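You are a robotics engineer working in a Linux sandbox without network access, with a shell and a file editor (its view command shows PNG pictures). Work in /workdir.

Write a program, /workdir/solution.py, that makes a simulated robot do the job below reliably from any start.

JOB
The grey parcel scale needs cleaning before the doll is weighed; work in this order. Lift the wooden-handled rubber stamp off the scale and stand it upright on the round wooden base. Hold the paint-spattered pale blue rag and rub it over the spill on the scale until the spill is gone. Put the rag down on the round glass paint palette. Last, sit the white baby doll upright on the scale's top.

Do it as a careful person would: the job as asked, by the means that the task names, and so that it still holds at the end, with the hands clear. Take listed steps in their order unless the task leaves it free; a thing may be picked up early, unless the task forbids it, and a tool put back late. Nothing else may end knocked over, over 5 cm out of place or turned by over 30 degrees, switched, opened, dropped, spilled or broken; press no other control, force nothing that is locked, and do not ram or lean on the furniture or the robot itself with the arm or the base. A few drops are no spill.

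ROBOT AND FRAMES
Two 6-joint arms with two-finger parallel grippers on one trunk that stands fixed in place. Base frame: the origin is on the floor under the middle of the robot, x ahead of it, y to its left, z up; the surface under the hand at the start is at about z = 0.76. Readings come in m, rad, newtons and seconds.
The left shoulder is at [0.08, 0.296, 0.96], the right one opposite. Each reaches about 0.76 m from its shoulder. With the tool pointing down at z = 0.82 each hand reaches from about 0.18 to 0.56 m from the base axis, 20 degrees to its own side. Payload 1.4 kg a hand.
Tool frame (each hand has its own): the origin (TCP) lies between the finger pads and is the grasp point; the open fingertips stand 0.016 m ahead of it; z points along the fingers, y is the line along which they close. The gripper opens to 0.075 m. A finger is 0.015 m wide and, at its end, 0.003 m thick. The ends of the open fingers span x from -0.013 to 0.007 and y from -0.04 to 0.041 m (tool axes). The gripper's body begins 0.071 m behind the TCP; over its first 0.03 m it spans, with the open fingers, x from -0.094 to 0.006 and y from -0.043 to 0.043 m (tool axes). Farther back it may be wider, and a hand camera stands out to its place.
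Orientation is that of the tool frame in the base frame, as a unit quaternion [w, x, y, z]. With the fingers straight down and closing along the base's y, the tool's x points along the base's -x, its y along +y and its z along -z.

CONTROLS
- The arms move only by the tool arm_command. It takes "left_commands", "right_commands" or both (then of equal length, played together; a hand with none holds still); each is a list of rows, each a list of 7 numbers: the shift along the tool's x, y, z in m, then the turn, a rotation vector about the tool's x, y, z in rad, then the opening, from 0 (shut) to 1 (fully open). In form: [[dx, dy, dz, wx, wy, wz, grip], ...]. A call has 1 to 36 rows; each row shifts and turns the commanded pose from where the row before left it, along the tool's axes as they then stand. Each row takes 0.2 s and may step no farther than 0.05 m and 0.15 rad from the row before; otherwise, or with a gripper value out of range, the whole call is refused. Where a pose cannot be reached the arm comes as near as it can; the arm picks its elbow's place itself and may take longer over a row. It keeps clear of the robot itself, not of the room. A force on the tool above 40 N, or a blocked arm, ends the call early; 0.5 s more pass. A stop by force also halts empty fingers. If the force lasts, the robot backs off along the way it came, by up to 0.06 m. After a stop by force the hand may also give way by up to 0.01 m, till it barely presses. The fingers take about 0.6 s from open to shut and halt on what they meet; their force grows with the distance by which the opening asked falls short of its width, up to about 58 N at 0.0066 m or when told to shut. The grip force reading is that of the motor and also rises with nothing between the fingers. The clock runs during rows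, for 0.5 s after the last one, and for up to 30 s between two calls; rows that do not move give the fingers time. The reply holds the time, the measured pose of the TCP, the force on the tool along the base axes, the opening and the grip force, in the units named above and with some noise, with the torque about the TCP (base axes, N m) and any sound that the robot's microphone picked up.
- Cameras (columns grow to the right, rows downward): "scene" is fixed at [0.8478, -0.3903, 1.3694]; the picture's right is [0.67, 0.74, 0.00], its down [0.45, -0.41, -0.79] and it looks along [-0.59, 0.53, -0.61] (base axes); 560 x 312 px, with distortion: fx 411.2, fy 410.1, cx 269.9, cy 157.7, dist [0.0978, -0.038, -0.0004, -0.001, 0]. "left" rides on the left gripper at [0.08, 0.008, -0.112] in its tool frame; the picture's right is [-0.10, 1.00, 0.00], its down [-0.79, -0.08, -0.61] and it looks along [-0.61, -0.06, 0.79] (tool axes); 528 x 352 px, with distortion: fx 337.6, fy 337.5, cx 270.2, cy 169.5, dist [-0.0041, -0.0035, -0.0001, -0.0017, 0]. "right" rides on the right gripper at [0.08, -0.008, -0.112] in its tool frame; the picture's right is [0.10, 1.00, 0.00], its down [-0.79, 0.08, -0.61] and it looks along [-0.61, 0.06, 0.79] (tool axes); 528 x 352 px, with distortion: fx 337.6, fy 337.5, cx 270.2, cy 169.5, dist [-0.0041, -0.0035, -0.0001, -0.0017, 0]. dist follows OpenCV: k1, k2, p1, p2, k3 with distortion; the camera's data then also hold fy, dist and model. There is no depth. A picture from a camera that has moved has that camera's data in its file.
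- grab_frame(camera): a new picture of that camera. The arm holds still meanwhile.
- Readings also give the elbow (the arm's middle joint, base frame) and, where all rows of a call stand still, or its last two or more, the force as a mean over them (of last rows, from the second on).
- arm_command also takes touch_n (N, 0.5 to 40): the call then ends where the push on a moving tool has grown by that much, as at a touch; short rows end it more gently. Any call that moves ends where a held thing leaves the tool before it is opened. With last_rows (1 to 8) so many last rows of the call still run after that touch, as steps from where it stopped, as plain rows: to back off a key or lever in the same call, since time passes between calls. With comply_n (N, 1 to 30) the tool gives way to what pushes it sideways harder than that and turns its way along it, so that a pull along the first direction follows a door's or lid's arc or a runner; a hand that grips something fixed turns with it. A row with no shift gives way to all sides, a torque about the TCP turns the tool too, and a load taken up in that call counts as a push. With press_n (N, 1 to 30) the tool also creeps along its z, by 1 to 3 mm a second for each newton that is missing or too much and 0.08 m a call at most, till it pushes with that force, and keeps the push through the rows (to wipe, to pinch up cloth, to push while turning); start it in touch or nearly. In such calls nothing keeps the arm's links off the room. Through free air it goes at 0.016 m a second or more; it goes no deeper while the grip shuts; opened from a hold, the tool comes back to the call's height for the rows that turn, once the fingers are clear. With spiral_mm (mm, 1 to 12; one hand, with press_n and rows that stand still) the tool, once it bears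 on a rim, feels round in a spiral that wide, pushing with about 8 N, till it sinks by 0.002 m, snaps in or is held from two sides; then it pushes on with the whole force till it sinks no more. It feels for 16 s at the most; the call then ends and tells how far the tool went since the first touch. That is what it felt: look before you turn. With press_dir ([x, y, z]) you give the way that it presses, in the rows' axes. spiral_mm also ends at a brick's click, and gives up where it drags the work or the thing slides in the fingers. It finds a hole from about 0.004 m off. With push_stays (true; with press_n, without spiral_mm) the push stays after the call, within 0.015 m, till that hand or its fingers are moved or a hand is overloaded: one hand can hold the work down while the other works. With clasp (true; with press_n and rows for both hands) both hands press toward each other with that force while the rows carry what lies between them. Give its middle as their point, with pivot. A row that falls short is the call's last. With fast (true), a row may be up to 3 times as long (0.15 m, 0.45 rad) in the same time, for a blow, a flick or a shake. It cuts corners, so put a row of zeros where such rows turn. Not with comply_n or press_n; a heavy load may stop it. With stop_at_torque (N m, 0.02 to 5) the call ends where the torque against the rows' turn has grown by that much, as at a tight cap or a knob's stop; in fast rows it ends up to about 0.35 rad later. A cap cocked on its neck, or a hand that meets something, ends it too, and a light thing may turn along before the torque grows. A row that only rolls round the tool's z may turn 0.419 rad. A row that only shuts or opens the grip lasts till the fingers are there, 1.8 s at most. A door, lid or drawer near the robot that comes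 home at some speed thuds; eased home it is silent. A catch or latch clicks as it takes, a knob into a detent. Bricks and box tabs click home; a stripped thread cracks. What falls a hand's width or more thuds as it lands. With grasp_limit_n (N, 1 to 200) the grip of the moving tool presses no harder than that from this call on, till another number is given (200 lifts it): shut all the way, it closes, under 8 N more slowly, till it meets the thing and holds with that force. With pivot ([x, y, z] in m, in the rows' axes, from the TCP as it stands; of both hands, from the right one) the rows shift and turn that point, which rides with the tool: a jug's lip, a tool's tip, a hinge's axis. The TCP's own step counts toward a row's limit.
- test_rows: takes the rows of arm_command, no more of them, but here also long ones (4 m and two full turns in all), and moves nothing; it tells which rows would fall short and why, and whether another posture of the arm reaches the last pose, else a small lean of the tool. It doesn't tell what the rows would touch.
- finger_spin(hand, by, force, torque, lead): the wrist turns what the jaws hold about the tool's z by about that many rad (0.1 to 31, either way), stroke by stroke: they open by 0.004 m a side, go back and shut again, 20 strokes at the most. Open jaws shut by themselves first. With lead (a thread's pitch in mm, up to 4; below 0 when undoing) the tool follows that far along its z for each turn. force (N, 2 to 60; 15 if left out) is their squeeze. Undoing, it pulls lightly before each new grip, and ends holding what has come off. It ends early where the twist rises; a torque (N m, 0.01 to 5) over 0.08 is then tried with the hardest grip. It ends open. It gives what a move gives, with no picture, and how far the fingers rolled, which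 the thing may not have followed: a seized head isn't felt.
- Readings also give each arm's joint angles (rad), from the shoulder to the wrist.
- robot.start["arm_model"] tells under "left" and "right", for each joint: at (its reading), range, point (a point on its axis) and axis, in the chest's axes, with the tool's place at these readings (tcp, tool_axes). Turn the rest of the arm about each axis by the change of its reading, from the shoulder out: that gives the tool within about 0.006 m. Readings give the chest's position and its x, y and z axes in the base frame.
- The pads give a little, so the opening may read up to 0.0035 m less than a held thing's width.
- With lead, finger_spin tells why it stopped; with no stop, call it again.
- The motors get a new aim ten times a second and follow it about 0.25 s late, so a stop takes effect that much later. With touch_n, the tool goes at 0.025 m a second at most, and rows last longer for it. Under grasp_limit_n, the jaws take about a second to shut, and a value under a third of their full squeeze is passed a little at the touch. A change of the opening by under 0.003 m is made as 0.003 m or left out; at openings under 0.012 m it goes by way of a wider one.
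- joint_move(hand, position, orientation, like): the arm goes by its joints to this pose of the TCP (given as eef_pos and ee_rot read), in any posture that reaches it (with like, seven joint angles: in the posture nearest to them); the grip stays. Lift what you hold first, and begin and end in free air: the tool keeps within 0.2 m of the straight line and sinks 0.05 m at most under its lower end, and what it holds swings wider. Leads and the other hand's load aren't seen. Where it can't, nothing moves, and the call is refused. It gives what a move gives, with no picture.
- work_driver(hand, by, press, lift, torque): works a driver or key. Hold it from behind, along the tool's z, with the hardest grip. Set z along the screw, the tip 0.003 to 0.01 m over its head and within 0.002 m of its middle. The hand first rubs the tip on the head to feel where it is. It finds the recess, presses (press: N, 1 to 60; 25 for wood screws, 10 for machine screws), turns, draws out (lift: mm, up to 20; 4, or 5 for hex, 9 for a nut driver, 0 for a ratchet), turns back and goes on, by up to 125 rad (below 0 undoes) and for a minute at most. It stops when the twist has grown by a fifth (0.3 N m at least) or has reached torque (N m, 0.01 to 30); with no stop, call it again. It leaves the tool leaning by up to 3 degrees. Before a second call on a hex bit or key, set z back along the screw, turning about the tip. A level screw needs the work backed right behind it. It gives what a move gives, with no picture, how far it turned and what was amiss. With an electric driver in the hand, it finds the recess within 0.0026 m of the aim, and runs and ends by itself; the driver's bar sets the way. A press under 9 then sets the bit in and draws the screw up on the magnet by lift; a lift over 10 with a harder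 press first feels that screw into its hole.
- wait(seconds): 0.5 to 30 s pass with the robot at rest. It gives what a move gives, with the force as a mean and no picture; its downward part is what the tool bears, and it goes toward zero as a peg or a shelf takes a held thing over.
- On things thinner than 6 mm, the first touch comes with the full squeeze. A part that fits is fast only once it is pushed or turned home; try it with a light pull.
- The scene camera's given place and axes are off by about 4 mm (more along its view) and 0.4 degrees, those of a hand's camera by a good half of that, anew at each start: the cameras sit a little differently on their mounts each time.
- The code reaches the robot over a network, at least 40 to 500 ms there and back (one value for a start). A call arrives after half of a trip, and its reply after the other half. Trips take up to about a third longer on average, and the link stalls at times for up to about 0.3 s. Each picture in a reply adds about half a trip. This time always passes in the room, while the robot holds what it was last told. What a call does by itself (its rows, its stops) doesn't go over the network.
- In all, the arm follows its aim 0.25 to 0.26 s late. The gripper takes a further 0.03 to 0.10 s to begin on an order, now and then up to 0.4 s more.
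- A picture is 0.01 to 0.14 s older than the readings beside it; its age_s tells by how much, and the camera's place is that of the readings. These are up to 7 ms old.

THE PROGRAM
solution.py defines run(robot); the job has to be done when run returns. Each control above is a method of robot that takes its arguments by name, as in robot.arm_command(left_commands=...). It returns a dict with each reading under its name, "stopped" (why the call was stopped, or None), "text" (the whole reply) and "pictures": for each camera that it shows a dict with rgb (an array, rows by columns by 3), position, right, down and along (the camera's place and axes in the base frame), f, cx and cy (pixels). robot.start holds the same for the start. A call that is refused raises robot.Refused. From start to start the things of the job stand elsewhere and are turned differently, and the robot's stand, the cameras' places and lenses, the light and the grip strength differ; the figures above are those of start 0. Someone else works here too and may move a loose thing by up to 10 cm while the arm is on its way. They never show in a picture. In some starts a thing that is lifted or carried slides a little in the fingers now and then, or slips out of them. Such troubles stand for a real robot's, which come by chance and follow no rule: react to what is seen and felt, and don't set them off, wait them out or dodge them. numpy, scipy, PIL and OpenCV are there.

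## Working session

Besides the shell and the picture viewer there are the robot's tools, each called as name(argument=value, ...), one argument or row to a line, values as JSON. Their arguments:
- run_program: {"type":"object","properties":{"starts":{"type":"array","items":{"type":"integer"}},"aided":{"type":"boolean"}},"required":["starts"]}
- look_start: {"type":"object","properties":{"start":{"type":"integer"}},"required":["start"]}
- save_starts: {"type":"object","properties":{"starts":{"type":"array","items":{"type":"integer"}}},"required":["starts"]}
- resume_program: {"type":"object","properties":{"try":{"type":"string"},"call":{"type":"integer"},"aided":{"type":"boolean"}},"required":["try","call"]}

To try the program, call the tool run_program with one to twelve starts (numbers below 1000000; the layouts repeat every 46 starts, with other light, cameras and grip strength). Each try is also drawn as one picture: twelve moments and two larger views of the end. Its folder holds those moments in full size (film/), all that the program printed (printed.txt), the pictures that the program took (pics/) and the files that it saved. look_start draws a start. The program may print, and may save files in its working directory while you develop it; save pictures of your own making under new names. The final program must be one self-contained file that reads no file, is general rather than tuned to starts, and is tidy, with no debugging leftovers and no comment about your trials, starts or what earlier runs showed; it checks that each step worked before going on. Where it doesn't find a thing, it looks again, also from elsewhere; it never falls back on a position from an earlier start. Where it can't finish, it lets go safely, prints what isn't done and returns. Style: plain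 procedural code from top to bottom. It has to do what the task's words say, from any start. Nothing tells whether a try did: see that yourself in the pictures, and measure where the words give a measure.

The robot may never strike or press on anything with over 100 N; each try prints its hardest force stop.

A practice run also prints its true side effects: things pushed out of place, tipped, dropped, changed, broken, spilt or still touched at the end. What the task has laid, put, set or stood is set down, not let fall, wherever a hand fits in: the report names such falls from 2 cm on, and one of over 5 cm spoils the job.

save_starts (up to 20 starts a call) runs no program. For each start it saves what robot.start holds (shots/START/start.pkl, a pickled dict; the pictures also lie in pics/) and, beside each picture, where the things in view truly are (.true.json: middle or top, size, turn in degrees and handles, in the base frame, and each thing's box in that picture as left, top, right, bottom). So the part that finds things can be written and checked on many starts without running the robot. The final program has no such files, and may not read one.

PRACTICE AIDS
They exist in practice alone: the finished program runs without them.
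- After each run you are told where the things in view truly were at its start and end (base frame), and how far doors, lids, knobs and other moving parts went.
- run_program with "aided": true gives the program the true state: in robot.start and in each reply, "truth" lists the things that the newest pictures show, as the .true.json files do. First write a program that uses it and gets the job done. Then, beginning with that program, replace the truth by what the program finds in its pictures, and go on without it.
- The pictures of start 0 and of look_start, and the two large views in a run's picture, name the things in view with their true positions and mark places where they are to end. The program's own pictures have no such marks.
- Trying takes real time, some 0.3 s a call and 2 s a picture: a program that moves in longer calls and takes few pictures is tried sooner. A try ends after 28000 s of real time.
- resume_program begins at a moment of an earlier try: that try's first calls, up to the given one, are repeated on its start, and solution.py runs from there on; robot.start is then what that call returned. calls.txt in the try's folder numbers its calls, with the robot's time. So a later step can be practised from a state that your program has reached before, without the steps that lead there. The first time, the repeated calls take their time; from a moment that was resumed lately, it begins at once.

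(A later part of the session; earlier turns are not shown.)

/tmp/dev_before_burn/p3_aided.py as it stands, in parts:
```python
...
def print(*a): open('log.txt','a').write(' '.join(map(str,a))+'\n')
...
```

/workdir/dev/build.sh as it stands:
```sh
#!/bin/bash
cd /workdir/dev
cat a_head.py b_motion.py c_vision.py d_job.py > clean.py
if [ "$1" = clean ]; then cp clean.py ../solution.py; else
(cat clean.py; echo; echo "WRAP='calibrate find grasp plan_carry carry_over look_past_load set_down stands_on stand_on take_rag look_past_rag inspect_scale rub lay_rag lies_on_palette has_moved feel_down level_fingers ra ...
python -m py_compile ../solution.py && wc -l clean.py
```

```bash
cd /workdir/dev; rm -rf ../dev_bak6; mkdir ../dev_bak6; cp a_head.py b_motion.py c_vision.py d_job.py z_log.py build.sh ../dev_bak6/; ./build.sh clean; python -m pyflakes ../solution.py 2>&1 | head; python - <<'E'
import ast,re
src=open('/workdir/solution.py').read(); t=ast.parse(src)
names=[n.name for n in t.body if isinstance(n,ast.FunctionDef)]+[x.id for n in t.body if isinstance(n,ast.Assign) for tt in n.targets for x in ast.walk(tt) if isinstance(x,ast.Name)]
print('unused',[n for n in names if len(re.findall(r'\b'+n+r'\b',src))<2])
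print([l for l in src.split('\n') if re.search(r'open\(|pickle|truth|start \d|trial|debug',l)])
E
sed -n '/raising the doll after a fall/,/- the rag$/p' ../solution.py; sed -n 28,62p ../solution.py
```

```text
1196 clean.py
python3.13: No module named pyflakes
unused ['run']
[]
# ---------------------------------------------------------------- raising the doll after a fall

def body_heading(hand):
    """The heading from the fallen doll's head to its body, as seen from several sides."""
    head, angles = things[FALLEN][:3], np.arange(72) * np.pi / 36
    rays = np.array([head + np.outer(np.linspace(0.035, 0.09, 12), heading(angle)) for angle in angles])
    signs, seen = sum(body_signs(look_at(hand, head, aside, back), rays) for aside, back in VIEWPOINTS)
    scores = (signs / (seen + 0.2)).mean(1)
    return angles[(np.exp(8 * np.cos(angles - angles[:, None])) @ scores).argmax()]


def plan_raising(hand, toward):
    """Tool axes to take the fallen doll's head with, and a pose about a quarter turn on, in which the doll sits."""
    head = things[FALLEN][:3]
    body = head + 0.04 * heading(toward)
    goals = [place + STANDS["doll"] * UP for place in (seat("scale"), at_height(body, floor(body)))]
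    for lean, margin, way, goal in itertools.product(np.radians([30, 40, 20, 10, 0]), MARGINS, (-1, 1), goals):
        twist = (toward + (way > 0) * np.pi - bearing(hand, head)) % (2 * np.pi) - np.pi
        axes = attitude(bearing(hand, head) + twist, way * lean)
        if suits(hand, FALLEN, [(point, axes) for point in (head - 0.095 * axes[:, 2], head, head + 0.1 * UP)], margin):
            raised = -way * min(np.pi / 2 - lean, FLATTEST)
            twists = sorted(np.linspace(-2.1, 2.1, 15), key=lambda other: abs(other - twist))
            upright = choose_axes(hand, FALLEN, [goal, goal + 0.05 * UP], [raised], 0.07, [margin], twists)
            if upright is not None:
                return axes, goal + 0.05 * UP, upright
    return None


def raise_doll(hand):
    """Take the fallen doll by its head, turn it upright and sit it down."""
    things.pop("doll", None)
    plan = find("scale", hand) and find(FALLEN, hand) and plan_raising(hand, body_heading(hand))
    if not plan:
        return False
    axes, over, upright = plan
    if not grasp(hand, FALLEN, axes):
        let_go(hand)
        return False
    if move(hand, at_height(pose(hand)[0], over[2]), step=0.012):
        carry_to(hand, over, upright, within=0.005)
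    if hand not in held:
        return False
    held[hand], things["doll"] = "doll", things.pop(FALLEN)
    set_down(hand)
    point = pose(hand)[0]
    return hand not in held and move(hand, at_height(point, LOOK_HEIGHT), attitude(bearing(hand, point), 0.3))


def seat_doll():
    """Sit the doll on the scale.  If it falls over on the way, raise it with whichever hand can."""
    if park("left") and stand_on("right", "doll", "scale", 0.035):
        return True
    for hand, other in 2 * [("right", "left"), ("left", "right")]:
        if not held and park(other) and raise_doll(hand):
            if stands_on(hand, "doll", "scale", 0.035) or stand_on(hand, "doll", "scale", 0.035):
                return True
    return False


# ---------------------------------------------------------------- the rag
# The tall things are held by a ball: the stamp's knob, the doll's head.
FALLEN = "fallen doll"                                        # the doll while it lies, after a slip
BALLS = {"stamp": 0.0155, "doll": 0.0285, FALLEN: 0.0285}
STANDS = {"stamp": 0.061, "doll": 0.100, FALLEN: 0.032}       # the ball's middle over the surface
NECKS = {"stamp": 0.2, "doll": 0.35, FALLEN: 1.0}             # radii under that middle where the neck begins
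GRIPS = {"stamp": (0.023, 0.039), "doll": (0.044, 0.070), FALLEN: (0.044, 0.070), "rag": (0.001, 0.011)}
# What hangs under the TCP when a thing is held, as rings: (radius, height).
LOADS = {"stamp": [(0.015, 0.012), (0.035, -0.04), (0.035, -0.061)],
         "doll": [(0.028, 0.015), (0.065, -0.04), (0.075, -0.1)],
         FALLEN: [(0.1, 0.03), (0.12, -0.04), (0.08, -0.11)],
         "rag": [(0.03, 0.0), (0.045, -0.06), (0.045, -0.125)]}

# Where an empty hand looks at a thing from: so far beside its usual place, so far short of it.
VIEWPOINTS = ((0.0, 0.0), (0.0, -0.06), (0.07, 0.06), (-0.07, 0.06))
# Where a hand with the stamp or the doll sees its target from: so far short of it, so far beside it.
OUTLOOKS = {"stamp": [(0.10, 0.13), (0.05, 0.12), (0.15, 0.17)], "doll": [(0.15, 0.09), (0.20, 0.12), (0.11, 0.07)]}

# Vision.
CELL = 0.003                                          # of top views
FAINT_EDGE = 0.01
TRUST = {"scale": 60, "base": 8, "palette": 8, "rag": 2, "stamp": 12, "doll": 5, FALLEN: 5}
GOOD = {"scale": 0.7, "base": 0.82, "palette": 0.75, "rag": 0.55, "stamp": 0.92, "doll": 0.72, FALLEN: 0.72}
FAIR = {"scale": 0.56, "base": 0.62, "palette": 0.38, "rag": 0.45}      # will do where a part is hidden

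# The robot.
TRAVEL_HEIGHT = 0.945                                 # the whole hand is higher than the doll here
LOOK_HEIGHT = 0.975
SLAB_FRONT, SLAB_TOP = 0.16, 0.855                    # of the slab that carries the arms
PAD_X = -0.003                                        # the middle of the finger pads, along the tool's x
WRIST = np.array([-0.044, 0.0, -0.240])               # the wrist's pitch joint, in tool axes
REACH = 0.5                                           # from shoulder to wrist, short of a stretched arm
LEANS = np.radians([0, 8, 16, 22, 28, 34, 40, 46, 52, 58, -10, -20])
FLATTEST = np.radians(72)                             # beyond this lean the hand's camera hangs too low
TWISTS = (0.0, 0.3, -0.3, 0.6, -0.6, 0.9, -0.9)       # of the hand against the arm's heading
MARGINS = (0.018, 0.003)                              # room wanted, room needed
```

run_program(
  starts=[4003,4006,4010,4013,4017,4021,4025,4029,4032,4036,4040,4044],
)

```text
start 4003: the program ran to its end; ended at 224 s after 177 calls; force stops 0; side effects: none; picture: runs/052_start4003/film.png
truly, at the start (base frame, m): rubber stamp middle [0.347, 0.186, 0.817], turned -154.0 degrees; display base top [0.509, -0.013, 0.771], turned 155.0 degrees; paint rag middle [0.253, 0.408, 0.761], its own corners [[0.143, 0.501, 0.761], [0.158, 0.304, 0.761], [0.356, 0.318, 0.761], [0.341, 0.515, 0.761]], 100% lying open; glass lid palette middle [0.486, 0.399, 0.768], turned 27.0 degrees; baby doll middle [0.287, -0.097, 0.795], turned 143.0 degrees; parcel scale pan top [0.298, 0.17, 0.778], turned -90.0 degrees; doll head middle [0.286, -0.099, 0.86], turned to 0.0 degrees (shut 0.0, open 90.0); doll right arm middle [0.248, -0.091, 0.805], turned to -0.0 degrees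 (shut 0.0, open 60.0); parcel scale tare button middle [0.194, 0.115, 0.779], slid to -0.0 (shut 0.0, open 0.002); doll left arm middle [0.304, -0.133, 0.805], turned to -0.0 degrees (shut 0.0, open 60.0); doll right leg middle [0.248, -0.106, 0.771], turned to 0.0 degrees (shut 0.0, open 80.0); parcel scale middle [0.28, 0.17, 0.769], turned -90.0 degrees; doll left leg middle [0.289, -0.137, 0.771], turned to 0.0 degrees (shut 0.0, open 80.0); display base middle [0.509, -0.013, 0.766], turned 155.0 degrees; moss bag middle [0.529, 0.14, 0.77]; silicone finger cap middle [0.448, 0.557, 0.767], turned 161.0 degrees
truly, at the end (base frame, m): rubber stamp middle [0.503, -0.02, 0.811], turned 178.0 degrees; display base top [0.509, -0.013, 0.771], turned 155.0 degrees; paint rag middle [0.482, 0.405, 0.787], its own corners [[0.512, 0.428, 0.775], [0.454, 0.377, 0.779], [0.465, 0.371, 0.775], [0.554, 0.442, 0.77]], 28% lying open; glass lid palette middle [0.486, 0.399, 0.768], turned 27.0 degrees; baby doll middle [0.305, 0.177, 0.813], turned 165.0 degrees; doll head middle [0.305, 0.175, 0.878], turned to -0.1 degrees (shut 0.0, open 90.0); doll right arm middle [0.267, 0.168, 0.823], turned to -0.0 degrees (shut 0.0, open 60.0); silicone finger cap middle [0.448, 0.557, 0.767], turned 161.0 degrees; parcel scale middle [0.28, 0.17, 0.769], turned -90.0 degrees; doll left arm middle [0.334, 0.15, 0.823], turned to -0.0 degrees (shut 0.0, open 60.0); doll right leg middle [0.273, 0.153, 0.789], turned to 0.0 degrees (shut 0.0, open 80.0); doll left leg middle [0.322, 0.14, 0.789], turned to 0.0 degrees (shut 0.0, open 80.0); silicone finger cap middle [0.5, 0.573, 0.767], turned -137.0 degrees; parcel scale tare button middle [0.194, 0.115, 0.779], slid to -0.0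 (shut 0.0, open 0.002); silicone finger cap middle [0.53, 0.651, 0.767], turned -161.0 degrees
truly, parts that move: doll head turns from 0 (shut) to 90 (open) degrees: 0 at the start, -0.1 to 0 on the way, -0.1 at the end; doll right arm turns from 0 (shut) to 60 (open) degrees: -0 at the start, -0 to -0 on the way, -0 at the end; parcel scale tare button slides from 0 (shut) to 2 (open) mm: -0 at the start, -0 to -0 on the way, -0 at the end; doll left arm turns from 0 (shut) to 60 (open) degrees: -0 at the start, -0 to -0 on the way, -0 at the end; doll right leg turns from 0 (shut) to 80 (open) degrees: 0 at the start, 0 to 0 on the way, 0 at the end; doll left leg turns from 0 (shut) to 80 (open) degrees: 0 at the start, 0 to 0 on the way, 0 at the end; glue gun trigger turns from 0 (shut) to 17 (open) degrees: -0 at the start, -0 to -0 on the way, -0 at the end
Done: find the things
Done: stand the stamp on the wooden base
Done: wipe the spill off the scale
Done: put the rag on the palette
Done: sit the doll on the scale

start 4006: the program ran to its end; ended at 212 s after 184 calls; force stops 0; side effects: none; picture: runs/052_start4006/film.png
truly, at the start (base frame, m): rubber stamp middle [0.402, 0.082, 0.817], turned -90.0 degrees; display base top [0.454, -0.115, 0.771], turned -8.0 degrees; paint rag middle [0.303, 0.308, 0.761], its own corners [[0.193, 0.401, 0.761], [0.208, 0.204, 0.761], [0.406, 0.218, 0.761], [0.391, 0.415, 0.761]], 100% lying open; glass lid palette middle [0.542, 0.304, 0.768], turned 114.0 degrees; baby doll middle [0.216, -0.089, 0.795], turned -175.0 degrees; parcel scale pan top [0.348, 0.07, 0.778], turned -90.0 degrees; doll head middle [0.216, -0.091, 0.86], turned to -0.0 degrees (shut 0.0, open 90.0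); doll left arm middle [0.252, -0.104, 0.805], turned to -0.0 degrees (shut 0.0, open 60.0); doll left leg middle [0.244, -0.118, 0.771], turned to -0.0 degrees (shut 0.0, open 80.0); doll right arm middle [0.183, -0.11, 0.805], turned to -0.0 degrees (shut 0.0, open 60.0); doll right leg middle [0.193, -0.122, 0.771], turned to -0.0 degrees (shut 0.0, open 80.0); display base middle [0.454, -0.115, 0.766], turned -8.0 degrees; parcel scale middle [0.33, 0.07, 0.769], turned -90.0 degrees; moss bag middle [0.579, 0.04, 0.77]; silicone finger cap middle [0.498, 0.457, 0.767], turned 161.0 degrees; silicone finger cap middle [0.55, 0.473, 0.767], turned -137.0 degrees
truly, at the end (base frame, m): rubber stamp middle [0.444, -0.118, 0.811], turned -112.0 degrees; display base top [0.454, -0.115, 0.771], turned -7.0 degrees; paint rag middle [0.539, 0.334, 0.788], its own corners [[0.504, 0.334, 0.774], [0.483, 0.285, 0.772], [0.592, 0.317, 0.773], [0.575, 0.333, 0.774]], 21% lying open; glass lid palette middle [0.542, 0.304, 0.768], turned 114.0 degrees; baby doll middle [0.351, 0.072, 0.813], turned -176.0 degrees; parcel scale pan top [0.348, 0.07, 0.778], turned -90.0 degrees; silicone finger cap middle [0.498, 0.457, 0.767], turned 161.0 degrees; silicone finger cap middle [0.55, 0.473, 0.767], turned -137.0 degrees; doll head middle [0.351, 0.07, 0.878], turned to -0.0 degrees (shut 0.0, open 90.0); silicone finger cap middle [0.58, 0.551, 0.767], turned -161.0 degrees; doll right arm middle [0.318, 0.051, 0.823], turned to -0.0 degrees (shut 0.0, open 60.0); parcel scale middle [0.33, 0.07, 0.769], turned -90.0 degrees; doll left arm middle [0.387, 0.056, 0.823], turned to -0.0 degrees (shut 0.0, open 60.0)
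truly, parts that move: doll head turns from 0 (shut) to 90 (open) degrees: -0 at the start, -0 to -0 on the way, -0 at the end; doll left arm turns from 0 (shut) to 60 (open) degrees: -0 at the start, -0 to -0 on the way, -0 at the end; doll left leg turns from 0 (shut) to 80 (open) degrees: -0 at the start, -0 to -0 on the way, 0 at the end; doll right arm turns from 0 (shut) to 60 (open) degrees: -0 at the start, -0 to -0 on the way, -0 at the end; doll right leg turns from 0 (shut) to 80 (open) degrees: -0 at the start, -0 to -0 on the way, 0 at the end; parcel scale tare button slides from 0 (shut) to 2 (open) mm: -0 at the start, -0 to -0 on the way, -0 at the end; glue gun trigger turns from 0 (shut) to 17 (open) degrees: -0 at the start, -0 to -0 on the way, -0 at the end; glue gun stand turns from 70 (shut) to 0 (open) degrees: 0 at the start, 0 to 0 on the way, 0 at the end
Done: find the things
Done: stand the stamp on the wooden base
Done: wipe the spill off the scale
Done: put the rag on the palette
Done: sit the doll on the scale

start 4010: the program ran to its end; ended at 232 s after 177 calls; force stops 0; side effects: none; picture: runs/052_start4010/film.png
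truly, at the start (base frame, m): rubber stamp middle [0.416, 0.079, 0.817], turned 15.0 degrees; display base top [0.459, -0.21, 0.771], turned 145.0 degrees; paint rag middle [0.303, 0.308, 0.761], its own corners [[0.193, 0.401, 0.761], [0.208, 0.204, 0.761], [0.406, 0.218, 0.761], [0.391, 0.415, 0.761]], 100% lying open; glass lid palette middle [0.543, 0.276, 0.768], turned 172.0 degrees; baby doll middle [0.25, -0.112, 0.795], turned 6.0 degrees; parcel scale pan top [0.348, 0.07, 0.778], turned -90.0 degrees; doll head middle [0.25, -0.11, 0.86], turned to -0.0 degrees (shut 0.0, open 90.0); doll right arm middle [0.283, -0.09, 0.805], turned to -0.0 degrees (shut 0.0, open 60.0); doll left arm middle [0.214, -0.097, 0.805], turned to -0.0 degrees (shut 0.0, open 60.0); parcel scale tare button middle [0.244, 0.015, 0.779], slid to -0.0 (shut 0.0, open 0.002); doll right leg middle [0.272, -0.078, 0.771], turned to -0.0 degrees (shut 0.0, open 80.0); doll left leg middle [0.222, -0.084, 0.771], turned to -0.0 degrees (shut 0.0, open 80.0); parcel scale middle [0.33, 0.07, 0.769], turned -90.0 degrees; display base middle [0.459, -0.21, 0.766], turned 145.0 degrees; moss bag middle [0.579, 0.04, 0.77]; silicone finger cap middle [0.498, 0.457, 0.767], turned 161.0 degrees
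truly, at the end (base frame, m): rubber stamp middle [0.456, -0.21, 0.811], turned -18.0 degrees; display base top [0.459, -0.21, 0.771], turned 145.0 degrees; paint rag middle [0.547, 0.287, 0.79], its own corners [[0.497, 0.315, 0.772], [0.494, 0.257, 0.773], [0.586, 0.271, 0.782], [0.626, 0.304, 0.764]], 22% lying open; glass lid palette middle [0.543, 0.276, 0.768], turned 172.0 degrees; baby doll middle [0.349, 0.069, 0.813], turned 13.0 degrees; parcel scale pan top [0.348, 0.07, 0.778], turned -90.0 degrees; silicone finger cap middle [0.498, 0.457, 0.767], turned 161.0 degrees; silicone finger cap middle [0.55, 0.473, 0.767], turned -137.0 degrees; doll left arm middle [0.312, 0.079, 0.823], turned to -0.0 degrees (shut 0.0, open 60.0); doll head middle [0.349, 0.071, 0.878], turned to 0.0 degrees (shut 0.0, open 90.0); display base middle [0.459, -0.21, 0.766], turned 145.0 degrees; doll left leg middle [0.318, 0.094, 0.789], turned to 0.0 degrees (shut 0.0, open 80.0); doll right arm middle [0.379, 0.094, 0.823], turned to -0.0 degrees (shut 0.0, open 60.0); doll right leg middle [0.368, 0.105, 0.789], turned to 0.0 degrees (shut 0.0, open 80.0); parcel scale middle [0.33, 0.07, 0.769], turned -90.0 degrees; silicone finger cap middle [0.58, 0.551, 0.767], turned -161.0 degrees
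truly, parts that move: doll head turns from 0 (shut) to 90 (open) degrees: -0 at the start, -0 to -0 on the way, 0 at the end; doll right arm turns from 0 (shut) to 60 (open) degrees: -0 at the start, -0 to -0 on the way, -0 at the end; doll left arm turns from 0 (shut) to 60 (open) degrees: -0 at the start, -0 to -0 on the way, -0 at the end; parcel scale tare button slides from 0 (shut) to 2 (open) mm: -0 at the start, -0 to -0 on the way, -0 at the end; doll right leg turns from 0 (shut) to 80 (open) degrees: -0 at the start, -0 to -0 on the way, 0 at the end; doll left leg turns from 0 (shut) to 80 (open) degrees: -0 at the start, -0 to -0 on the way, 0 at the end; glue gun trigger turns from 0 (shut) to 17 (open) degrees: -0 at the start, -0 to -0 on the way, -0 at the end
Done: find the things
Done: stand the stamp on the wooden base
Done: wipe the spill off the scale
Done: put the rag on the palette
Done: sit the doll on the scale

start 4013: the program ran to its end; ended at 222 s after 176 calls; force stops 0; side effects: none; picture: runs/052_start4013/film.png
truly, at the start (base frame, m): rubber stamp middle [0.342, 0.062, 0.817], turned 57.0 degrees; display base top [0.498, -0.195, 0.771], turned -130.0 degrees; paint rag middle [0.253, 0.308, 0.761], its own corners [[0.143, 0.401, 0.761], [0.158, 0.204, 0.761], [0.356, 0.218, 0.761], [0.341, 0.415, 0.761]], 100% lying open; glass lid palette middle [0.515, 0.254, 0.768], turned 176.0 degrees; baby doll middle [0.269, -0.201, 0.795], turned 130.0 degrees; parcel scale pan top [0.298, 0.07, 0.778], turned -90.0 degrees; doll head middle [0.267, -0.202, 0.86], turned to 0.0 degrees (shut 0.0, open 90.0); parcel scale tare button middle [0.194, 0.015, 0.779], slid to -0.0 (shut 0.0, open 0.002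); doll right arm middle [0.233, -0.186, 0.805], turned to -0.0 degrees (shut 0.0, open 60.0); parcel scale middle [0.28, 0.07, 0.769], turned -90.0 degrees; doll left arm middle [0.277, -0.239, 0.805], turned to -0.0 degrees (shut 0.0, open 60.0); doll right leg middle [0.229, -0.202, 0.771], turned to -0.0 degrees (shut 0.0, open 80.0); doll left leg middle [0.261, -0.241, 0.771], turned to -0.0 degrees (shut 0.0, open 80.0); silicone finger cap middle [0.448, 0.457, 0.767], turned 161.0 degrees; moss bag middle [0.529, 0.04, 0.77]; display base middle [0.498, -0.195, 0.766], turned -130.0 degrees
truly, at the end (base frame, m): rubber stamp middle [0.5, -0.189, 0.811], turned 21.0 degrees; display base top [0.498, -0.195, 0.771], turned -130.0 degrees; paint rag middle [0.514, 0.271, 0.788], its own corners [[0.472, 0.263, 0.777], [0.48, 0.243, 0.775], [0.585, 0.258, 0.77], [0.541, 0.271, 0.777]], 24% lying open; glass lid palette middle [0.515, 0.254, 0.768], turned 176.0 degrees; baby doll middle [0.295, 0.066, 0.813], turned 159.0 degrees; silicone finger cap middle [0.448, 0.457, 0.767], turned 161.0 degrees; silicone finger cap middle [0.5, 0.473, 0.767], turned -137.0 degrees; silicone finger cap middle [0.53, 0.551, 0.767], turned -161.0 degrees; doll head middle [0.295, 0.064, 0.878], turned to -0.1 degrees (shut 0.0, open 90.0); doll right arm middle [0.256, 0.061, 0.823], turned to -0.0 degrees (shut 0.0, open 60.0); parcel scale middle [0.28, 0.07, 0.769], turned -90.0 degrees; glue gun trigger middle [0.563, 0.599, 0.777], turned to -0.0 degrees (shut 0.0, open 17.0); doll right leg middle [0.261, 0.045, 0.789], turned to 0.0 degrees (shut 0.0, open 80.0); doll left arm middle [0.321, 0.036, 0.823], turned to -0.0 degrees (shut 0.0, open 60.0); display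 base middle [0.498, -0.195, 0.766], turned -130.0 degrees; hot glue gun middle [0.579, 0.592, 0.777], turned -30.0 degrees
truly, parts that move: doll head turns from 0 (shut) to 90 (open) degrees: 0 at the start, -0.1 to 0 on the way, -0.1 at the end; parcel scale tare button slides from 0 (shut) to 2 (open) mm: -0 at the start, -0 to -0 on the way, -0 at the end; doll right arm turns from 0 (shut) to 60 (open) degrees: -0 at the start, -0 to -0 on the way, -0 at the end; doll left arm turns from 0 (shut) to 60 (open) degrees: -0 at the start, -0 to -0 on the way, -0 at the end; doll right leg turns from 0 (shut) to 80 (open) degrees: -0 at the start, -0 to -0 on the way, 0 at the end; doll left leg turns from 0 (shut) to 80 (open) degrees: -0 at the start, -0 to -0 on the way, 0 at the end; glue gun trigger turns from 0 (shut) to 17 (open) degrees: -0 at the start, -0 to -0 on the way, -0 at the end
Done: find the things
Done: stand the stamp on the wooden base
Done: wipe the spill off the scale
Done: put the rag on the palette
Done: sit the doll on the scale

start 4017: the program ran to its end; ended at 266 s after 217 calls; force stops 0; side effects: none; picture: runs/052_start4017/film.png
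truly, at the start (base frame, m): rubber stamp middle [0.398, 0.17, 0.817], turned -90.0 degrees; display base top [0.499, -0.031, 0.771], turned -10.0 degrees; paint rag middle [0.303, 0.408, 0.761], its own corners [[0.193, 0.501, 0.761], [0.208, 0.304, 0.761], [0.406, 0.318, 0.761], [0.391, 0.515, 0.761]], 100% lying open; glass lid palette middle [0.537, 0.373, 0.768], turned 84.0 degrees; baby doll middle [0.309, -0.028, 0.795], turned -147.0 degrees; parcel scale pan top [0.348, 0.17, 0.778], turned -90.0 degrees; doll head middle [0.31, -0.03, 0.86], turned to 0.0 degrees (shut 0.0, open 90.0); doll right arm middle [0.29, -0.062, 0.805], turned to -0.0 degrees (shut 0.0, open 60.0); doll left arm middle [0.348, -0.024, 0.805], turned to -0.0 degrees (shut 0.0, open 60.0); doll right leg middle [0.305, -0.068, 0.771], turned to 0.0 degrees (shut 0.0, open 80.0); doll left leg middle [0.347, -0.04, 0.771], turned to -0.0 degrees (shut 0.0, open 80.0); parcel scale tare button middle [0.244, 0.115, 0.779], slid to -0.0 (shut 0.0, open 0.002); parcel scale middle [0.33, 0.17, 0.769], turned -90.0 degrees; display base middle [0.499, -0.031, 0.766], turned -10.0 degrees; silicone finger cap middle [0.498, 0.557, 0.767], turned 161.0 degrees; moss bag middle [0.579, 0.14, 0.77]
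truly, at the end (base frame, m): rubber stamp middle [0.499, -0.039, 0.811], turned -76.0 degrees; display base top [0.499, -0.031, 0.771], turned -10.0 degrees; paint rag middle [0.528, 0.411, 0.786], its own corners [[0.497, 0.427, 0.775], [0.523, 0.36, 0.78], [0.573, 0.429, 0.771], [0.583, 0.399, 0.773]], 21% lying open; glass lid palette middle [0.537, 0.373, 0.768], turned 84.0 degrees; baby doll middle [0.356, 0.178, 0.813], turned -134.0 degrees; doll head middle [0.358, 0.177, 0.878], turned to -0.0 degrees (shut 0.0, open 90.0); doll left arm middle [0.394, 0.19, 0.823], turned to -0.0 degrees (shut 0.0, open 60.0); parcel scale middle [0.33, 0.17, 0.769], turned -90.0 degrees; doll left leg middle [0.396, 0.175, 0.789], turned to 0.0 degrees (shut 0.0, open 80.0); doll right leg middle [0.361, 0.138, 0.789], turned to 0.0 degrees (shut 0.0, open 80.0); parcel scale tare button middle [0.244, 0.115, 0.779], slid to -0.0 (shut 0.0, open 0.002); silicone finger cap middle [0.498, 0.557, 0.767], turned 161.0 degrees; silicone finger cap middle [0.55, 0.573, 0.767], turned -137.0 degrees
truly, parts that move: doll head turns from 0 (shut) to 90 (open) degrees: 0 at the start, 0 to 0 on the way, -0 at the end; doll right arm turns from 0 (shut) to 60 (open) degrees: -0 at the start, -0 to -0 on the way, -0 at the end; doll left arm turns from 0 (shut) to 60 (open) degrees: -0 at the start, -0 to -0 on the way, -0 at the end; doll right leg turns from 0 (shut) to 80 (open) degrees: 0 at the start, 0 to 0 on the way, 0 at the end; doll left leg turns from 0 (shut) to 80 (open) degrees: -0 at the start, -0 to -0 on the way, 0 at the end; parcel scale tare button slides from 0 (shut) to 2 (open) mm: -0 at the start, -0 to -0 on the way, -0 at the end; glue gun trigger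 turns from 0 (shut) to 17 (open) degrees: -0 at the start, -0 to -0 on the way, -0 at the end
Done: find the things
Done: stand the stamp on the wooden base
Done: wipe the spill off the scale
Done: put the rag on the palette
Done: sit the doll on the scale

start 4021: the program ran to its end; ended at 281 s after 181 calls; force stops 0; side effects: none; picture: runs/052_start4021/film.png
truly, at the start (base frame, m): rubber stamp middle [0.386, 0.059, 0.817], turned -10.0 degrees; display base top [0.488, -0.14, 0.771], turned 160.0 degrees; paint rag middle [0.303, 0.308, 0.761], its own corners [[0.193, 0.401, 0.761], [0.208, 0.204, 0.761], [0.406, 0.218, 0.761], [0.391, 0.415, 0.761]], 100% lying open; glass lid palette middle [0.52, 0.332, 0.768], turned 4.0 degrees; baby doll middle [0.253, -0.14, 0.795], turned 144.0 degrees; parcel scale pan top [0.348, 0.07, 0.778], turned -90.0 degrees; doll head middle [0.252, -0.142, 0.86], turned to 0.0 degrees (shut 0.0, open 90.0); doll right arm middle [0.214, -0.134, 0.805], turned to -0.0 degrees (shut 0.0, open 60.0); doll left arm middle [0.27, -0.175, 0.805], turned to -0.0 degrees (shut 0.0, open 60.0); parcel scale tare button middle [0.244, 0.015, 0.779], slid to -0.0 (shut 0.0, open 0.002); doll left leg middle [0.255, -0.18, 0.771], turned to -0.0 degrees (shut 0.0, open 80.0); parcel scale middle [0.33, 0.07, 0.769], turned -90.0 degrees; display base middle [0.488, -0.14, 0.766], turned 160.0 degrees; moss bag middle [0.579, 0.04, 0.77]; silicone finger cap middle [0.498, 0.457, 0.767], turned 161.0 degrees
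truly, at the end (base frame, m): rubber stamp middle [0.48, -0.142, 0.811], turned -36.0 degrees; display base top [0.488, -0.14, 0.771], turned 160.0 degrees; paint rag middle [0.509, 0.345, 0.786], its own corners [[0.507, 0.297, 0.775], [0.502, 0.308, 0.784], [0.546, 0.378, 0.773], [0.546, 0.413, 0.769]], 26% lying open; glass lid palette middle [0.52, 0.332, 0.768], turned 4.0 degrees; baby doll middle [0.343, 0.066, 0.813], turned 158.0 degrees; parcel scale pan top [0.348, 0.07, 0.778], turned -90.0 degrees; silicone finger cap middle [0.498, 0.457, 0.767], turned 161.0 degrees; silicone finger cap middle [0.55, 0.473, 0.767], turned -137.0 degrees; doll head middle [0.343, 0.064, 0.878], turned to -0.1 degrees (shut 0.0, open 90.0); silicone finger cap middle [0.58, 0.551, 0.767], turned -161.0 degrees; parcel scale middle [0.33, 0.07, 0.769], turned -90.0 degrees
truly, parts that move: doll head turns from 0 (shut) to 90 (open) degrees: 0 at the start, -0.1 to 0 on the way, -0.1 at the end; doll right arm turns from 0 (shut) to 60 (open) degrees: -0 at the start, -0 to -0 on the way, -0 at the end; doll left arm turns from 0 (shut) to 60 (open) degrees: -0 at the start, -0 to -0 on the way, -0 at the end; parcel scale tare button slides from 0 (shut) to 2 (open) mm: -0 at the start, -0 to -0 on the way, -0 at the end; doll left leg turns from 0 (shut) to 80 (open) degrees: -0 at the start, -0 to -0 on the way, 0 at the end; doll right leg turns from 0 (shut) to 80 (open) degrees: 0 at the start, 0 to 0 on the way, 0 at the end; loaded glue stick slides from 0 (shut) to 110 (open) mm: 0 at the start, 0 to 0 on the way, 0 at the end; glue gun trigger turns from 0 (shut) to 17 (open) degrees: -0 at the start, -0 to -0 on the way, -0 at the end
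Done: find the things
Done: stand the stamp on the wooden base
Done: wipe the spill off the scale
Done: put the rag on the palette
Done: sit the doll on the scale

start 4025: the program ran to its end; ended at 254 s after 184 calls; force stops 0; side effects: none; picture: runs/052_start4025/film.png
truly, at the start (base frame, m): rubber stamp middle [0.339, 0.116, 0.817], turned 95.0 degrees; display base top [0.525, -0.06, 0.771], turned 172.0 degrees; paint rag middle [0.253, 0.358, 0.761], its own corners [[0.143, 0.451, 0.761], [0.158, 0.254, 0.761], [0.356, 0.268, 0.761], [0.341, 0.465, 0.761]], 100% lying open; glass lid palette middle [0.493, 0.329, 0.768], turned 162.0 degrees; baby doll middle [0.33, -0.121, 0.795], turned -138.0 degrees; parcel scale pan top [0.298, 0.12, 0.778], turned -90.0 degrees; doll head middle [0.331, -0.123, 0.86], turned to -0.0 degrees (shut 0.0, open 90.0); doll left arm middle [0.368, -0.111, 0.805], turned to -0.0 degrees (shut 0.0, open 60.0); doll right arm middle [0.317, -0.158, 0.805], turned to -0.0 degrees (shut 0.0, open 60.0); parcel scale middle [0.28, 0.12, 0.769], turned -90.0 degrees; doll left leg middle [0.37, -0.127, 0.771], turned to -0.0 degrees (shut 0.0, open 80.0); doll right leg middle [0.332, -0.161, 0.771], turned to -0.0 degrees (shut 0.0, open 80.0); display base middle [0.525, -0.06, 0.766], turned 172.0 degrees; moss bag middle [0.529, 0.09, 0.77]; silicone finger cap middle [0.448, 0.507, 0.767], turned 161.0 degrees; silicone finger cap middle [0.5, 0.523, 0.767], turned -137.0 degrees
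truly, at the end (base frame, m): paint rag middle [0.488, 0.327, 0.788], its own corners [[0.501, 0.363, 0.775], [0.463, 0.275, 0.772], [0.45, 0.306, 0.774], [0.522, 0.39, 0.771]], 22% lying open; glass lid palette middle [0.493, 0.329, 0.768], turned 162.0 degrees; baby doll middle [0.302, 0.128, 0.813], turned -112.0 degrees; parcel scale pan top [0.298, 0.12, 0.778], turned -90.0 degrees; silicone finger cap middle [0.448, 0.507, 0.767], turned 161.0 degrees; doll head middle [0.304, 0.127, 0.878], turned to -0.1 degrees (shut 0.0, open 90.0); doll left arm middle [0.332, 0.153, 0.823], turned to -0.0 degrees (shut 0.0, open 60.0); silicone finger cap middle [0.5, 0.523, 0.767], turned -137.0 degrees; parcel scale middle [0.28, 0.12, 0.769], turned -90.0 degrees; silicone finger cap middle [0.53, 0.601, 0.767], turned -161.0 degrees; doll right leg middle [0.321, 0.092, 0.789], turned to 0.0 degrees (shut 0.0, open 80.0); glue gun trigger middle [0.563, 0.649, 0.777], turned to -0.0 degrees (shut 0.0, open 17.0)
truly, parts that move: doll head turns from 0 (shut) to 90 (open) degrees: -0 at the start, -0.1 to -0 on the way, -0.1 at the end; doll left arm turns from 0 (shut) to 60 (open) degrees: -0 at the start, -0 to -0 on the way, -0 at the end; doll right arm turns from 0 (shut) to 60 (open) degrees: -0 at the start, -0 to -0 on the way, -0 at the end; doll left leg turns from 0 (shut) to 80 (open) degrees: -0 at the start, -0 to -0 on the way, 0 at the end; doll right leg turns from 0 (shut) to 80 (open) degrees: -0 at the start, -0 to -0 on the way, 0 at the end; glue gun trigger turns from 0 (shut) to 17 (open) degrees: -0 at the start, -0 to -0 on the way, -0 at the end; parcel scale tare button slides from 0 (shut) to 2 (open) mm: -0 at the start, -0 to -0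 on the way, -0 at the end
Done: find the things
Done: stand the stamp on the wooden base
Done: wipe the spill off the scale
Done: put the rag on the palette
Done: sit the doll on the scale

start 4029: the program ran to its end; ended at 242 s after 188 calls; force stops 0; side effects: none; picture: runs/052_start4029/film.png
truly, at the start (base frame, m): rubber stamp middle [0.329, 0.119, 0.817], turned -10.0 degrees; display base top [0.49, -0.105, 0.771], turned 75.0 degrees; paint rag middle [0.253, 0.358, 0.761], its own corners [[0.143, 0.451, 0.761], [0.158, 0.254, 0.761], [0.356, 0.268, 0.761], [0.341, 0.465, 0.761]], 100% lying open; glass lid palette middle [0.492, 0.325, 0.768], turned -171.0 degrees; baby doll middle [0.251, -0.076, 0.795], turned -127.0 degrees; parcel scale pan top [0.298, 0.12, 0.778], turned -90.0 degrees; doll head middle [0.253, -0.077, 0.86], turned to 0.0 degrees (shut 0.0, open 90.0); doll left arm middle [0.286, -0.059, 0.805], turned to -0.0 degrees (shut 0.0, open 60.0); doll right arm middle [0.245, -0.115, 0.805], turned to -0.0 degrees (shut 0.0, open 60.0); doll left leg middle [0.291, -0.074, 0.771], turned to -0.0 degrees (shut 0.0, open 80.0); parcel scale tare button middle [0.194, 0.065, 0.779], slid to -0.0 (shut 0.0, open 0.002); doll right leg middle [0.26, -0.115, 0.771], turned to 0.0 degrees (shut 0.0, open 80.0); parcel scale middle [0.28, 0.12, 0.769], turned -90.0 degrees; silicone finger cap middle [0.448, 0.507, 0.767], turned 161.0 degrees; display base middle [0.49, -0.105, 0.766], turned 75.0 degrees; moss bag middle [0.529, 0.09, 0.77]
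truly, at the end (base frame, m): rubber stamp middle [0.492, -0.108, 0.811], turned -43.0 degrees; display base top [0.49, -0.105, 0.771], turned 75.0 degrees; paint rag middle [0.496, 0.33, 0.786], its own corners [[0.532, 0.349, 0.774], [0.463, 0.291, 0.774], [0.446, 0.316, 0.774], [0.528, 0.373, 0.776]], 24% lying open; glass lid palette middle [0.492, 0.325, 0.768], turned -171.0 degrees; baby doll middle [0.298, 0.122, 0.813], turned -116.0 degrees; silicone finger cap middle [0.448, 0.507, 0.767], turned 161.0 degrees; doll head middle [0.3, 0.121, 0.878], turned to 1.8 degrees (shut 0.0, open 90.0); doll left arm middle [0.33, 0.145, 0.823], turned to -0.0 degrees (shut 0.0, open 60.0); silicone finger cap middle [0.5, 0.523, 0.767], turned -137.0 degrees; doll left leg middle [0.337, 0.131, 0.789], turned to -0.0 degrees (shut 0.0, open 80.0); parcel scale middle [0.28, 0.12, 0.769], turned -90.0 degrees; doll right arm middle [0.299, 0.082, 0.823], turned to -0.0 degrees (shut 0.0, open 60.0); silicone finger cap middle [0.53, 0.601, 0.767], turned -161.0 degrees; doll right leg middle [0.315, 0.085, 0.789], turned to 0.0 degrees (shut 0.0, open 80.0); glue gun trigger middle [0.563, 0.649, 0.777], turned to -0.0 degrees (shut 0.0, open 17.0)
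truly, parts that move: doll head turns from 0 (shut) to 90 (open) degrees: 0 at the start, 0 to 1.8 on the way, 1.8 at the end; doll left arm turns from 0 (shut) to 60 (open) degrees: -0 at the start, -0 to -0 on the way, -0 at the end; doll right arm turns from 0 (shut) to 60 (open) degrees: -0 at the start, -0 to -0 on the way, -0 at the end; doll left leg turns from 0 (shut) to 80 (open) degrees: -0 at the start, -0 to -0 on the way, -0 at the end; parcel scale tare button slides from 0 (shut) to 2 (open) mm: -0 at the start, -0 to -0 on the way, -0 at the end; doll right leg turns from 0 (shut) to 80 (open) degrees: 0 at the start, 0 to 0 on the way, 0 at the end; glue gun trigger turns from 0 (shut) to 17 (open) degrees: -0 at the start, -0 to -0 on the way, -0 at the end
Done: find the things
Done: stand the stamp on the wooden base
Done: wipe the spill off the scale
Done: put the rag on the palette
Done: sit the doll on the scale

start 4032: the program ran to its end; ended at 223 s after 185 calls; force stops 0; side effects: none; picture: runs/052_start4032/film.png
truly, at the start (base frame, m): rubber stamp middle [0.341, 0.102, 0.817], turned 69.0 degrees; display base top [0.423, -0.159, 0.771], turned -36.0 degrees; paint rag middle [0.253, 0.358, 0.761], its own corners [[0.143, 0.451, 0.761], [0.158, 0.254, 0.761], [0.356, 0.268, 0.761], [0.341, 0.465, 0.761]], 100% lying open; glass lid palette middle [0.461, 0.359, 0.768], turned 92.0 degrees; baby doll middle [0.214, -0.162, 0.795], turned -138.0 degrees; parcel scale pan top [0.298, 0.12, 0.778], turned -90.0 degrees; doll head middle [0.215, -0.164, 0.86], turned to 0.0 degrees (shut 0.0, open 90.0); doll left arm middle [0.252, -0.152, 0.805], turned to -0.0 degrees (shut 0.0, open 60.0);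 parcel scale tare button middle [0.194, 0.065, 0.779], slid to -0.0 (shut 0.0, open 0.002); doll left leg middle [0.254, -0.168, 0.771], turned to -0.0 degrees (shut 0.0, open 80.0); doll right arm middle [0.201, -0.199, 0.805], turned to -0.0 degrees (shut 0.0, open 60.0); parcel scale middle [0.28, 0.12, 0.769], turned -90.0 degrees; doll right leg middle [0.216, -0.202, 0.771], turned to 0.0 degrees (shut 0.0, open 80.0); display base middle [0.423, -0.159, 0.766], turned -36.0 degrees; moss bag middle [0.529, 0.09, 0.77]; silicone finger cap middle [0.448, 0.507, 0.767], turned 161.0 degrees
truly, at the end (base frame, m): rubber stamp middle [0.418, -0.158, 0.811], turned 35.0 degrees; display base top [0.423, -0.159, 0.771], turned -36.0 degrees; paint rag middle [0.454, 0.364, 0.788], its own corners [[0.506, 0.378, 0.774], [0.422, 0.384, 0.774], [0.436, 0.335, 0.775], [0.53, 0.359, 0.771]], 21% lying open; glass lid palette middle [0.461, 0.359, 0.768], turned 92.0 degrees; baby doll middle [0.301, 0.116, 0.813], turned -136.0 degrees; parcel scale pan top [0.298, 0.12, 0.778], turned -90.0 degrees; silicone finger cap middle [0.448, 0.507, 0.767], turned 161.0 degrees; doll head middle [0.303, 0.115, 0.878], turned to -0.0 degrees (shut 0.0, open 90.0); silicone finger cap middle [0.5, 0.523, 0.767], turned -137.0 degrees; doll left arm middle [0.339, 0.127, 0.823], turned to -0.0 degrees (shut 0.0, open 60.0); parcel scale middle [0.28, 0.12, 0.769], turned -90.0 degrees; doll left leg middle [0.341, 0.112, 0.789], turned to 0.0 degrees (shut 0.0, open 80.0); doll right arm middle [0.289, 0.079, 0.823], turned to -0.0 degrees (shut 0.0, open 60.0); silicone finger cap middle [0.53, 0.601, 0.767], turned -161.0 degrees; display base middle [0.423, -0.159, 0.766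], turned -36.0 degrees; doll right leg middle [0.305, 0.076, 0.789], turned to 0.0 degrees (shut 0.0, open 80.0)
truly, parts that move: doll head turns from 0 (shut) to 90 (open) degrees: 0 at the start, 0 to 0 on the way, -0 at the end; doll left arm turns from 0 (shut) to 60 (open) degrees: -0 at the start, -0 to -0 on the way, -0 at the end; parcel scale tare button slides from 0 (shut) to 2 (open) mm: -0 at the start, -0 to -0 on the way, -0 at the end; doll left leg turns from 0 (shut) to 80 (open) degrees: -0 at the start, -0 to -0 on the way, 0 at the end; doll right arm turns from 0 (shut) to 60 (open) degrees: -0 at the start, -0 to -0 on the way, -0 at the end; doll right leg turns from 0 (shut) to 80 (open) degrees: 0 at the start, 0 to 0 on the way, 0 at the end
Done: find the things
Done: stand the stamp on the wooden base
Done: wipe the spill off the scale
Done: put the rag on the palette
Done: sit the doll on the scale

start 4036: the program ran to its end; ended at 260 s after 174 calls; force stops 0; side effects: none; picture: runs/052_start4036/film.png
truly, at the start (base frame, m): rubber stamp middle [0.331, 0.066, 0.817], turned 123.0 degrees; display base top [0.487, -0.08, 0.771], turned 42.0 degrees; paint rag middle [0.253, 0.308, 0.761], its own corners [[0.143, 0.401, 0.761], [0.158, 0.204, 0.761], [0.356, 0.218, 0.761], [0.341, 0.415, 0.761]], 100% lying open; glass lid palette middle [0.476, 0.316, 0.768], turned 156.0 degrees; baby doll middle [0.286, -0.093, 0.795], turned 67.0 degrees; parcel scale pan top [0.298, 0.07, 0.778], turned -90.0 degrees; doll head middle [0.284, -0.092, 0.86], turned to -0.0 degrees (shut 0.0, open 90.0); doll right arm middle [0.283, -0.054, 0.805], turned to -0.0 degrees (shut 0.0, open 60.0); doll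 left arm middle [0.256, -0.118, 0.805], turned to -0.0 degrees (shut 0.0, open 60.0); doll right leg middle [0.267, -0.057, 0.771], turned to 0.0 degrees (shut 0.0, open 80.0); doll left leg middle [0.247, -0.104, 0.771], turned to 0.0 degrees (shut 0.0, open 80.0); parcel scale tare button middle [0.194, 0.015, 0.779], slid to -0.0 (shut 0.0, open 0.002); parcel scale middle [0.28, 0.07, 0.769], turned -90.0 degrees; display base middle [0.487, -0.08, 0.766], turned 42.0 degrees; moss bag middle [0.529, 0.04, 0.77]; silicone finger cap middle [0.448, 0.457, 0.767], turned 161.0 degrees
truly, at the end (base frame, m): rubber stamp middle [0.484, -0.09, 0.811], turned 95.0 degrees; display base top [0.487, -0.08, 0.771], turned 42.0 degrees; paint rag middle [0.481, 0.331, 0.786], its own corners [[0.45, 0.335, 0.778], [0.45, 0.335, 0.782], [0.491, 0.295, 0.776], [0.569, 0.326, 0.766]], 25% lying open; glass lid palette middle [0.476, 0.316, 0.768], turned 156.0 degrees; baby doll middle [0.302, 0.073, 0.813], turned 83.0 degrees; parcel scale pan top [0.298, 0.07, 0.778], turned -90.0 degrees; silicone finger cap middle [0.448, 0.457, 0.767], turned 161.0 degrees; silicone finger cap middle [0.5, 0.473, 0.767], turned -137.0 degrees; silicone finger cap middle [0.53, 0.551, 0.767], turned -161.0 degrees; doll right arm middle [0.288, 0.11, 0.823], turned to -0.0 degrees (shut 0.0, open 60.0); doll head middle [0.3, 0.074, 0.878], turned to -0.1 degrees (shut 0.0, open 90.0); doll right leg middle [0.274, 0.103, 0.789], turned to -0.0 degrees (shut 0.0, open 80.0); glue gun trigger middle [0.563, 0.599, 0.777], turned to -0.0 degrees (shut 0.0, open 17.0); hot glue gun middle [0.579, 0.592, 0.777], turned -30.0 degrees; yarn end middle [0.612, 0.49, 0.761], its own corners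 [[0.602, 0.508, 0.761], [0.616, 0.469, 0.761], [0.62, 0.47, 0.761], [0.613, 0.497, 0.761]], 100% lying open; parcel scale middle [0.28, 0.07, 0.769], turned -90.0 degrees
truly, parts that move: doll head turns from 0 (shut) to 90 (open) degrees: -0 at the start, -0.1 to -0 on the way, -0.1 at the end; doll right arm turns from 0 (shut) to 60 (open) degrees: -0 at the start, -0 to -0 on the way, -0 at the end; doll left arm turns from 0 (shut) to 60 (open) degrees: -0 at the start, -0 to -0 on the way, -0 at the end; doll right leg turns from 0 (shut) to 80 (open) degrees: 0 at the start, 0 to 0 on the way, -0 at the end; doll left leg turns from 0 (shut) to 80 (open) degrees: 0 at the start, 0 to 0 on the way, 0 at the end; parcel scale tare button slides from 0 (shut) to 2 (open) mm: -0 at the start, -0 to -0 on the way, -0 at the end; glue gun trigger turns from 0 (shut) to 17 (open) degrees: -0 at the start, -0 to -0 on the way, -0 at the end; loaded glue stick slides from 0 (shut) to 110 (open) mm: 0 at the start, 0 to 0 on the way, 0 at the end
Done: find the things
Done: stand the stamp on the wooden base
Done: wipe the spill off the scale
Done: put the rag on the palette
Done: sit the doll on the scale

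start 4040: the program ran to its end; ended at 213 s after 172 calls; force stops 0; side effects: none; picture: runs/052_start4040/film.png
truly, at the start (base frame, m): rubber stamp middle [0.405, 0.058, 0.817], turned 165.0 degrees; display base top [0.536, -0.153, 0.771], turned -4.0 degrees; paint rag middle [0.303, 0.308, 0.761], its own corners [[0.193, 0.401, 0.761], [0.208, 0.204, 0.761], [0.406, 0.218, 0.761], [0.391, 0.415, 0.761]], 100% lying open; glass lid palette middle [0.513, 0.311, 0.768], turned 101.0 degrees; baby doll middle [0.288, -0.154, 0.795], turned 50.0 degrees; parcel scale pan top [0.348, 0.07, 0.778], turned -90.0 degrees; doll head middle [0.286, -0.153, 0.86], turned to 0.0 degrees (shut 0.0, open 90.0); doll right arm middle [0.296, -0.116, 0.805], turned to -0.0 degrees (shut 0.0, open 60.0); doll right leg middle [0.281, -0.114, 0.771], turned to 0.0 degrees (shut 0.0, open 80.0); doll left arm middle [0.252, -0.169, 0.805], turned to -0.0 degrees (shut 0.0, open 60.0); doll left leg middle [0.248, -0.153, 0.771], turned to 0.0 degrees (shut 0.0, open 80.0); parcel scale middle [0.33, 0.07, 0.769], turned -90.0 degrees; display base middle [0.536, -0.153, 0.766], turned -4.0 degrees; moss bag middle [0.579, 0.04, 0.77]; yarn comb middle [0.72, -0.09, 0.762], turned -82.0 degrees; silicone finger cap middle [0.498, 0.457, 0.767], turned 161.0 degrees
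truly, at the end (base frame, m): rubber stamp middle [0.528, -0.15, 0.811], turned 136.0 degrees; display base top [0.536, -0.153, 0.771], turned -4.0 degrees; paint rag middle [0.504, 0.326, 0.786], its own corners [[0.476, 0.339, 0.774], [0.449, 0.278, 0.77], [0.554, 0.34, 0.776], [0.549, 0.397, 0.765]], 23% lying open; glass lid palette middle [0.513, 0.311, 0.768], turned 101.0 degrees; baby doll middle [0.348, 0.069, 0.813], turned 33.0 degrees; silicone finger cap middle [0.498, 0.457, 0.767], turned 161.0 degrees; silicone finger cap middle [0.55, 0.473, 0.767], turned -137.0 degrees; doll right arm middle [0.367, 0.103, 0.823], turned to -0.0 degrees (shut 0.0, open 60.0); doll right leg middle [0.352, 0.109, 0.789], turned to 0.0 degrees (shut 0.0, open 80.0); doll head middle [0.347, 0.07, 0.878], turned to -0.0 degrees (shut 0.0, open 90.0); doll left arm middle [0.309, 0.065, 0.823], turned to -0.0 degrees (shut 0.0, open 60.0); doll left leg middle [0.31, 0.081, 0.789], turned to 0.0 degrees (shut 0.0, open 80.0); silicone finger cap middle [0.58, 0.551, 0.767], turned -161.0 degrees; parcel scale middle [0.33, 0.07, 0.769], turned -90.0 degrees
truly, parts that move: doll head turns from 0 (shut) to 90 (open) degrees: 0 at the start, 0 to 0 on the way, -0 at the end; doll right arm turns from 0 (shut) to 60 (open) degrees: -0 at the start, -0 to -0 on the way, -0 at the end; doll right leg turns from 0 (shut) to 80 (open) degrees: 0 at the start, 0 to 0 on the way, 0 at the end; doll left arm turns from 0 (shut) to 60 (open) degrees: -0 at the start, -0 to -0 on the way, -0 at the end; doll left leg turns from 0 (shut) to 80 (open) degrees: 0 at the start, 0 to 0 on the way, 0 at the end; parcel scale tare button slides from 0 (shut) to 2 (open) mm: -0 at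 the start, -0 to -0 on the way, -0 at the end; glue gun trigger turns from 0 (shut) to 17 (open) degrees: -0 at the start, -0 to -0 on the way, -0 at the end; loaded glue stick slides from 0 (shut) to 110 (open) mm: 0 at the start, 0 to 0 on the way, 0 at the end
Done: find the things
Done: stand the stamp on the wooden base
Done: wipe the spill off the scale
Done: put the rag on the palette
Done: sit the doll on the scale

start 4044: the program ran to its end; ended at 256 s after 186 calls; force stops 0; side effects: none; picture: runs/052_start4044/film.png
truly, at the start (base frame, m): rubber stamp middle [0.353, 0.183, 0.817], turned -52.0 degrees; display base top [0.401, -0.019, 0.771], turned 114.0 degrees; paint rag middle [0.253, 0.408, 0.761], its own corners [[0.143, 0.501, 0.761], [0.158, 0.304, 0.761], [0.356, 0.318, 0.761], [0.341, 0.515, 0.761]], 100% lying open; glass lid palette middle [0.48, 0.391, 0.768], turned -121.0 degrees; baby doll middle [0.29, -0.157, 0.795], turned 136.0 degrees; parcel scale pan top [0.298, 0.17, 0.778], turned -90.0 degrees; parcel scale tare button middle [0.194, 0.115, 0.779], slid to -0.0 (shut 0.0, open 0.002); parcel scale middle [0.28, 0.17, 0.769], turned -90.0 degrees; doll head middle [0.289, -0.158, 0.86], turned to -0.0 degrees (shut 0.0, open 90.0); display base middle [0.401, -0.019, 0.766], turned 114.0 degrees; doll right arm middle [0.252, -0.146, 0.805], turned to -0.0 degrees (shut 0.0, open 60.0); doll right leg middle [0.25, -0.161, 0.771], turned to 0.0 degrees (shut 0.0, open 80.0); doll left arm middle [0.302, -0.194, 0.805], turned to -0.0 degrees (shut 0.0, open 60.0); doll left leg middle [0.286, -0.197, 0.771], turned to -0.0 degrees (shut 0.0, open 80.0); moss bag middle [0.529, 0.14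, 0.77]; silicone finger cap middle [0.448, 0.557, 0.767], turned 161.0 degrees
truly, at the end (base frame, m): rubber stamp middle [0.396, -0.018, 0.811], turned -86.0 degrees; display base top [0.401, -0.019, 0.771], turned 114.0 degrees; paint rag middle [0.483, 0.371, 0.786], its own corners [[0.51, 0.392, 0.78], [0.438, 0.352, 0.778], [0.434, 0.39, 0.781], [0.572, 0.399, 0.766]], 26% lying open; glass lid palette middle [0.48, 0.391, 0.768], turned -121.0 degrees; baby doll middle [0.305, 0.176, 0.813], turned 165.0 degrees; parcel scale pan top [0.298, 0.17, 0.778], turned -90.0 degrees; doll head middle [0.304, 0.174, 0.878], turned to -0.1 degrees (shut 0.0, open 90.0); parcel scale middle [0.28, 0.17, 0.769], turned -90.0 degrees; doll left arm middle [0.334, 0.149, 0.823], turned to -0.0 degrees (shut 0.0, open 60.0); doll right leg middle [0.272, 0.152, 0.789], turned to 0.0 degrees (shut 0.0, open 80.0); silicone finger cap middle [0.448, 0.557, 0.767], turned 161.0 degrees; doll left leg middle [0.321, 0.139, 0.789], turned to 0.0 degrees (shut 0.0, open 80.0); silicone finger cap middle [0.5, 0.573, 0.767], turned -137.0 degrees; silicone finger cap middle [0.53, 0.651, 0.767], turned -161.0 degrees
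truly, parts that move: parcel scale tare button slides from 0 (shut) to 2 (open) mm: -0 at the start, -0 to -0 on the way, -0 at the end; doll head turns from 0 (shut) to 90 (open) degrees: -0 at the start, -0.1 to -0 on the way, -0.1 at the end; doll right arm turns from 0 (shut) to 60 (open) degrees: -0 at the start, -0 to -0 on the way, -0 at the end; doll right leg turns from 0 (shut) to 80 (open) degrees: 0 at the start, 0 to 0 on the way, 0 at the end; doll left arm turns from 0 (shut) to 60 (open) degrees: -0 at the start, -0 to -0 on the way, -0 at the end; doll left leg turns from 0 (shut) to 80 (open) degrees: -0 at the start, -0 to -0 on the way, 0 at the end
Done: find the things
Done: stand the stamp on the wooden base
Done: wipe the spill off the scale
Done: put the rag on the palette
Done: sit the doll on the scale
```

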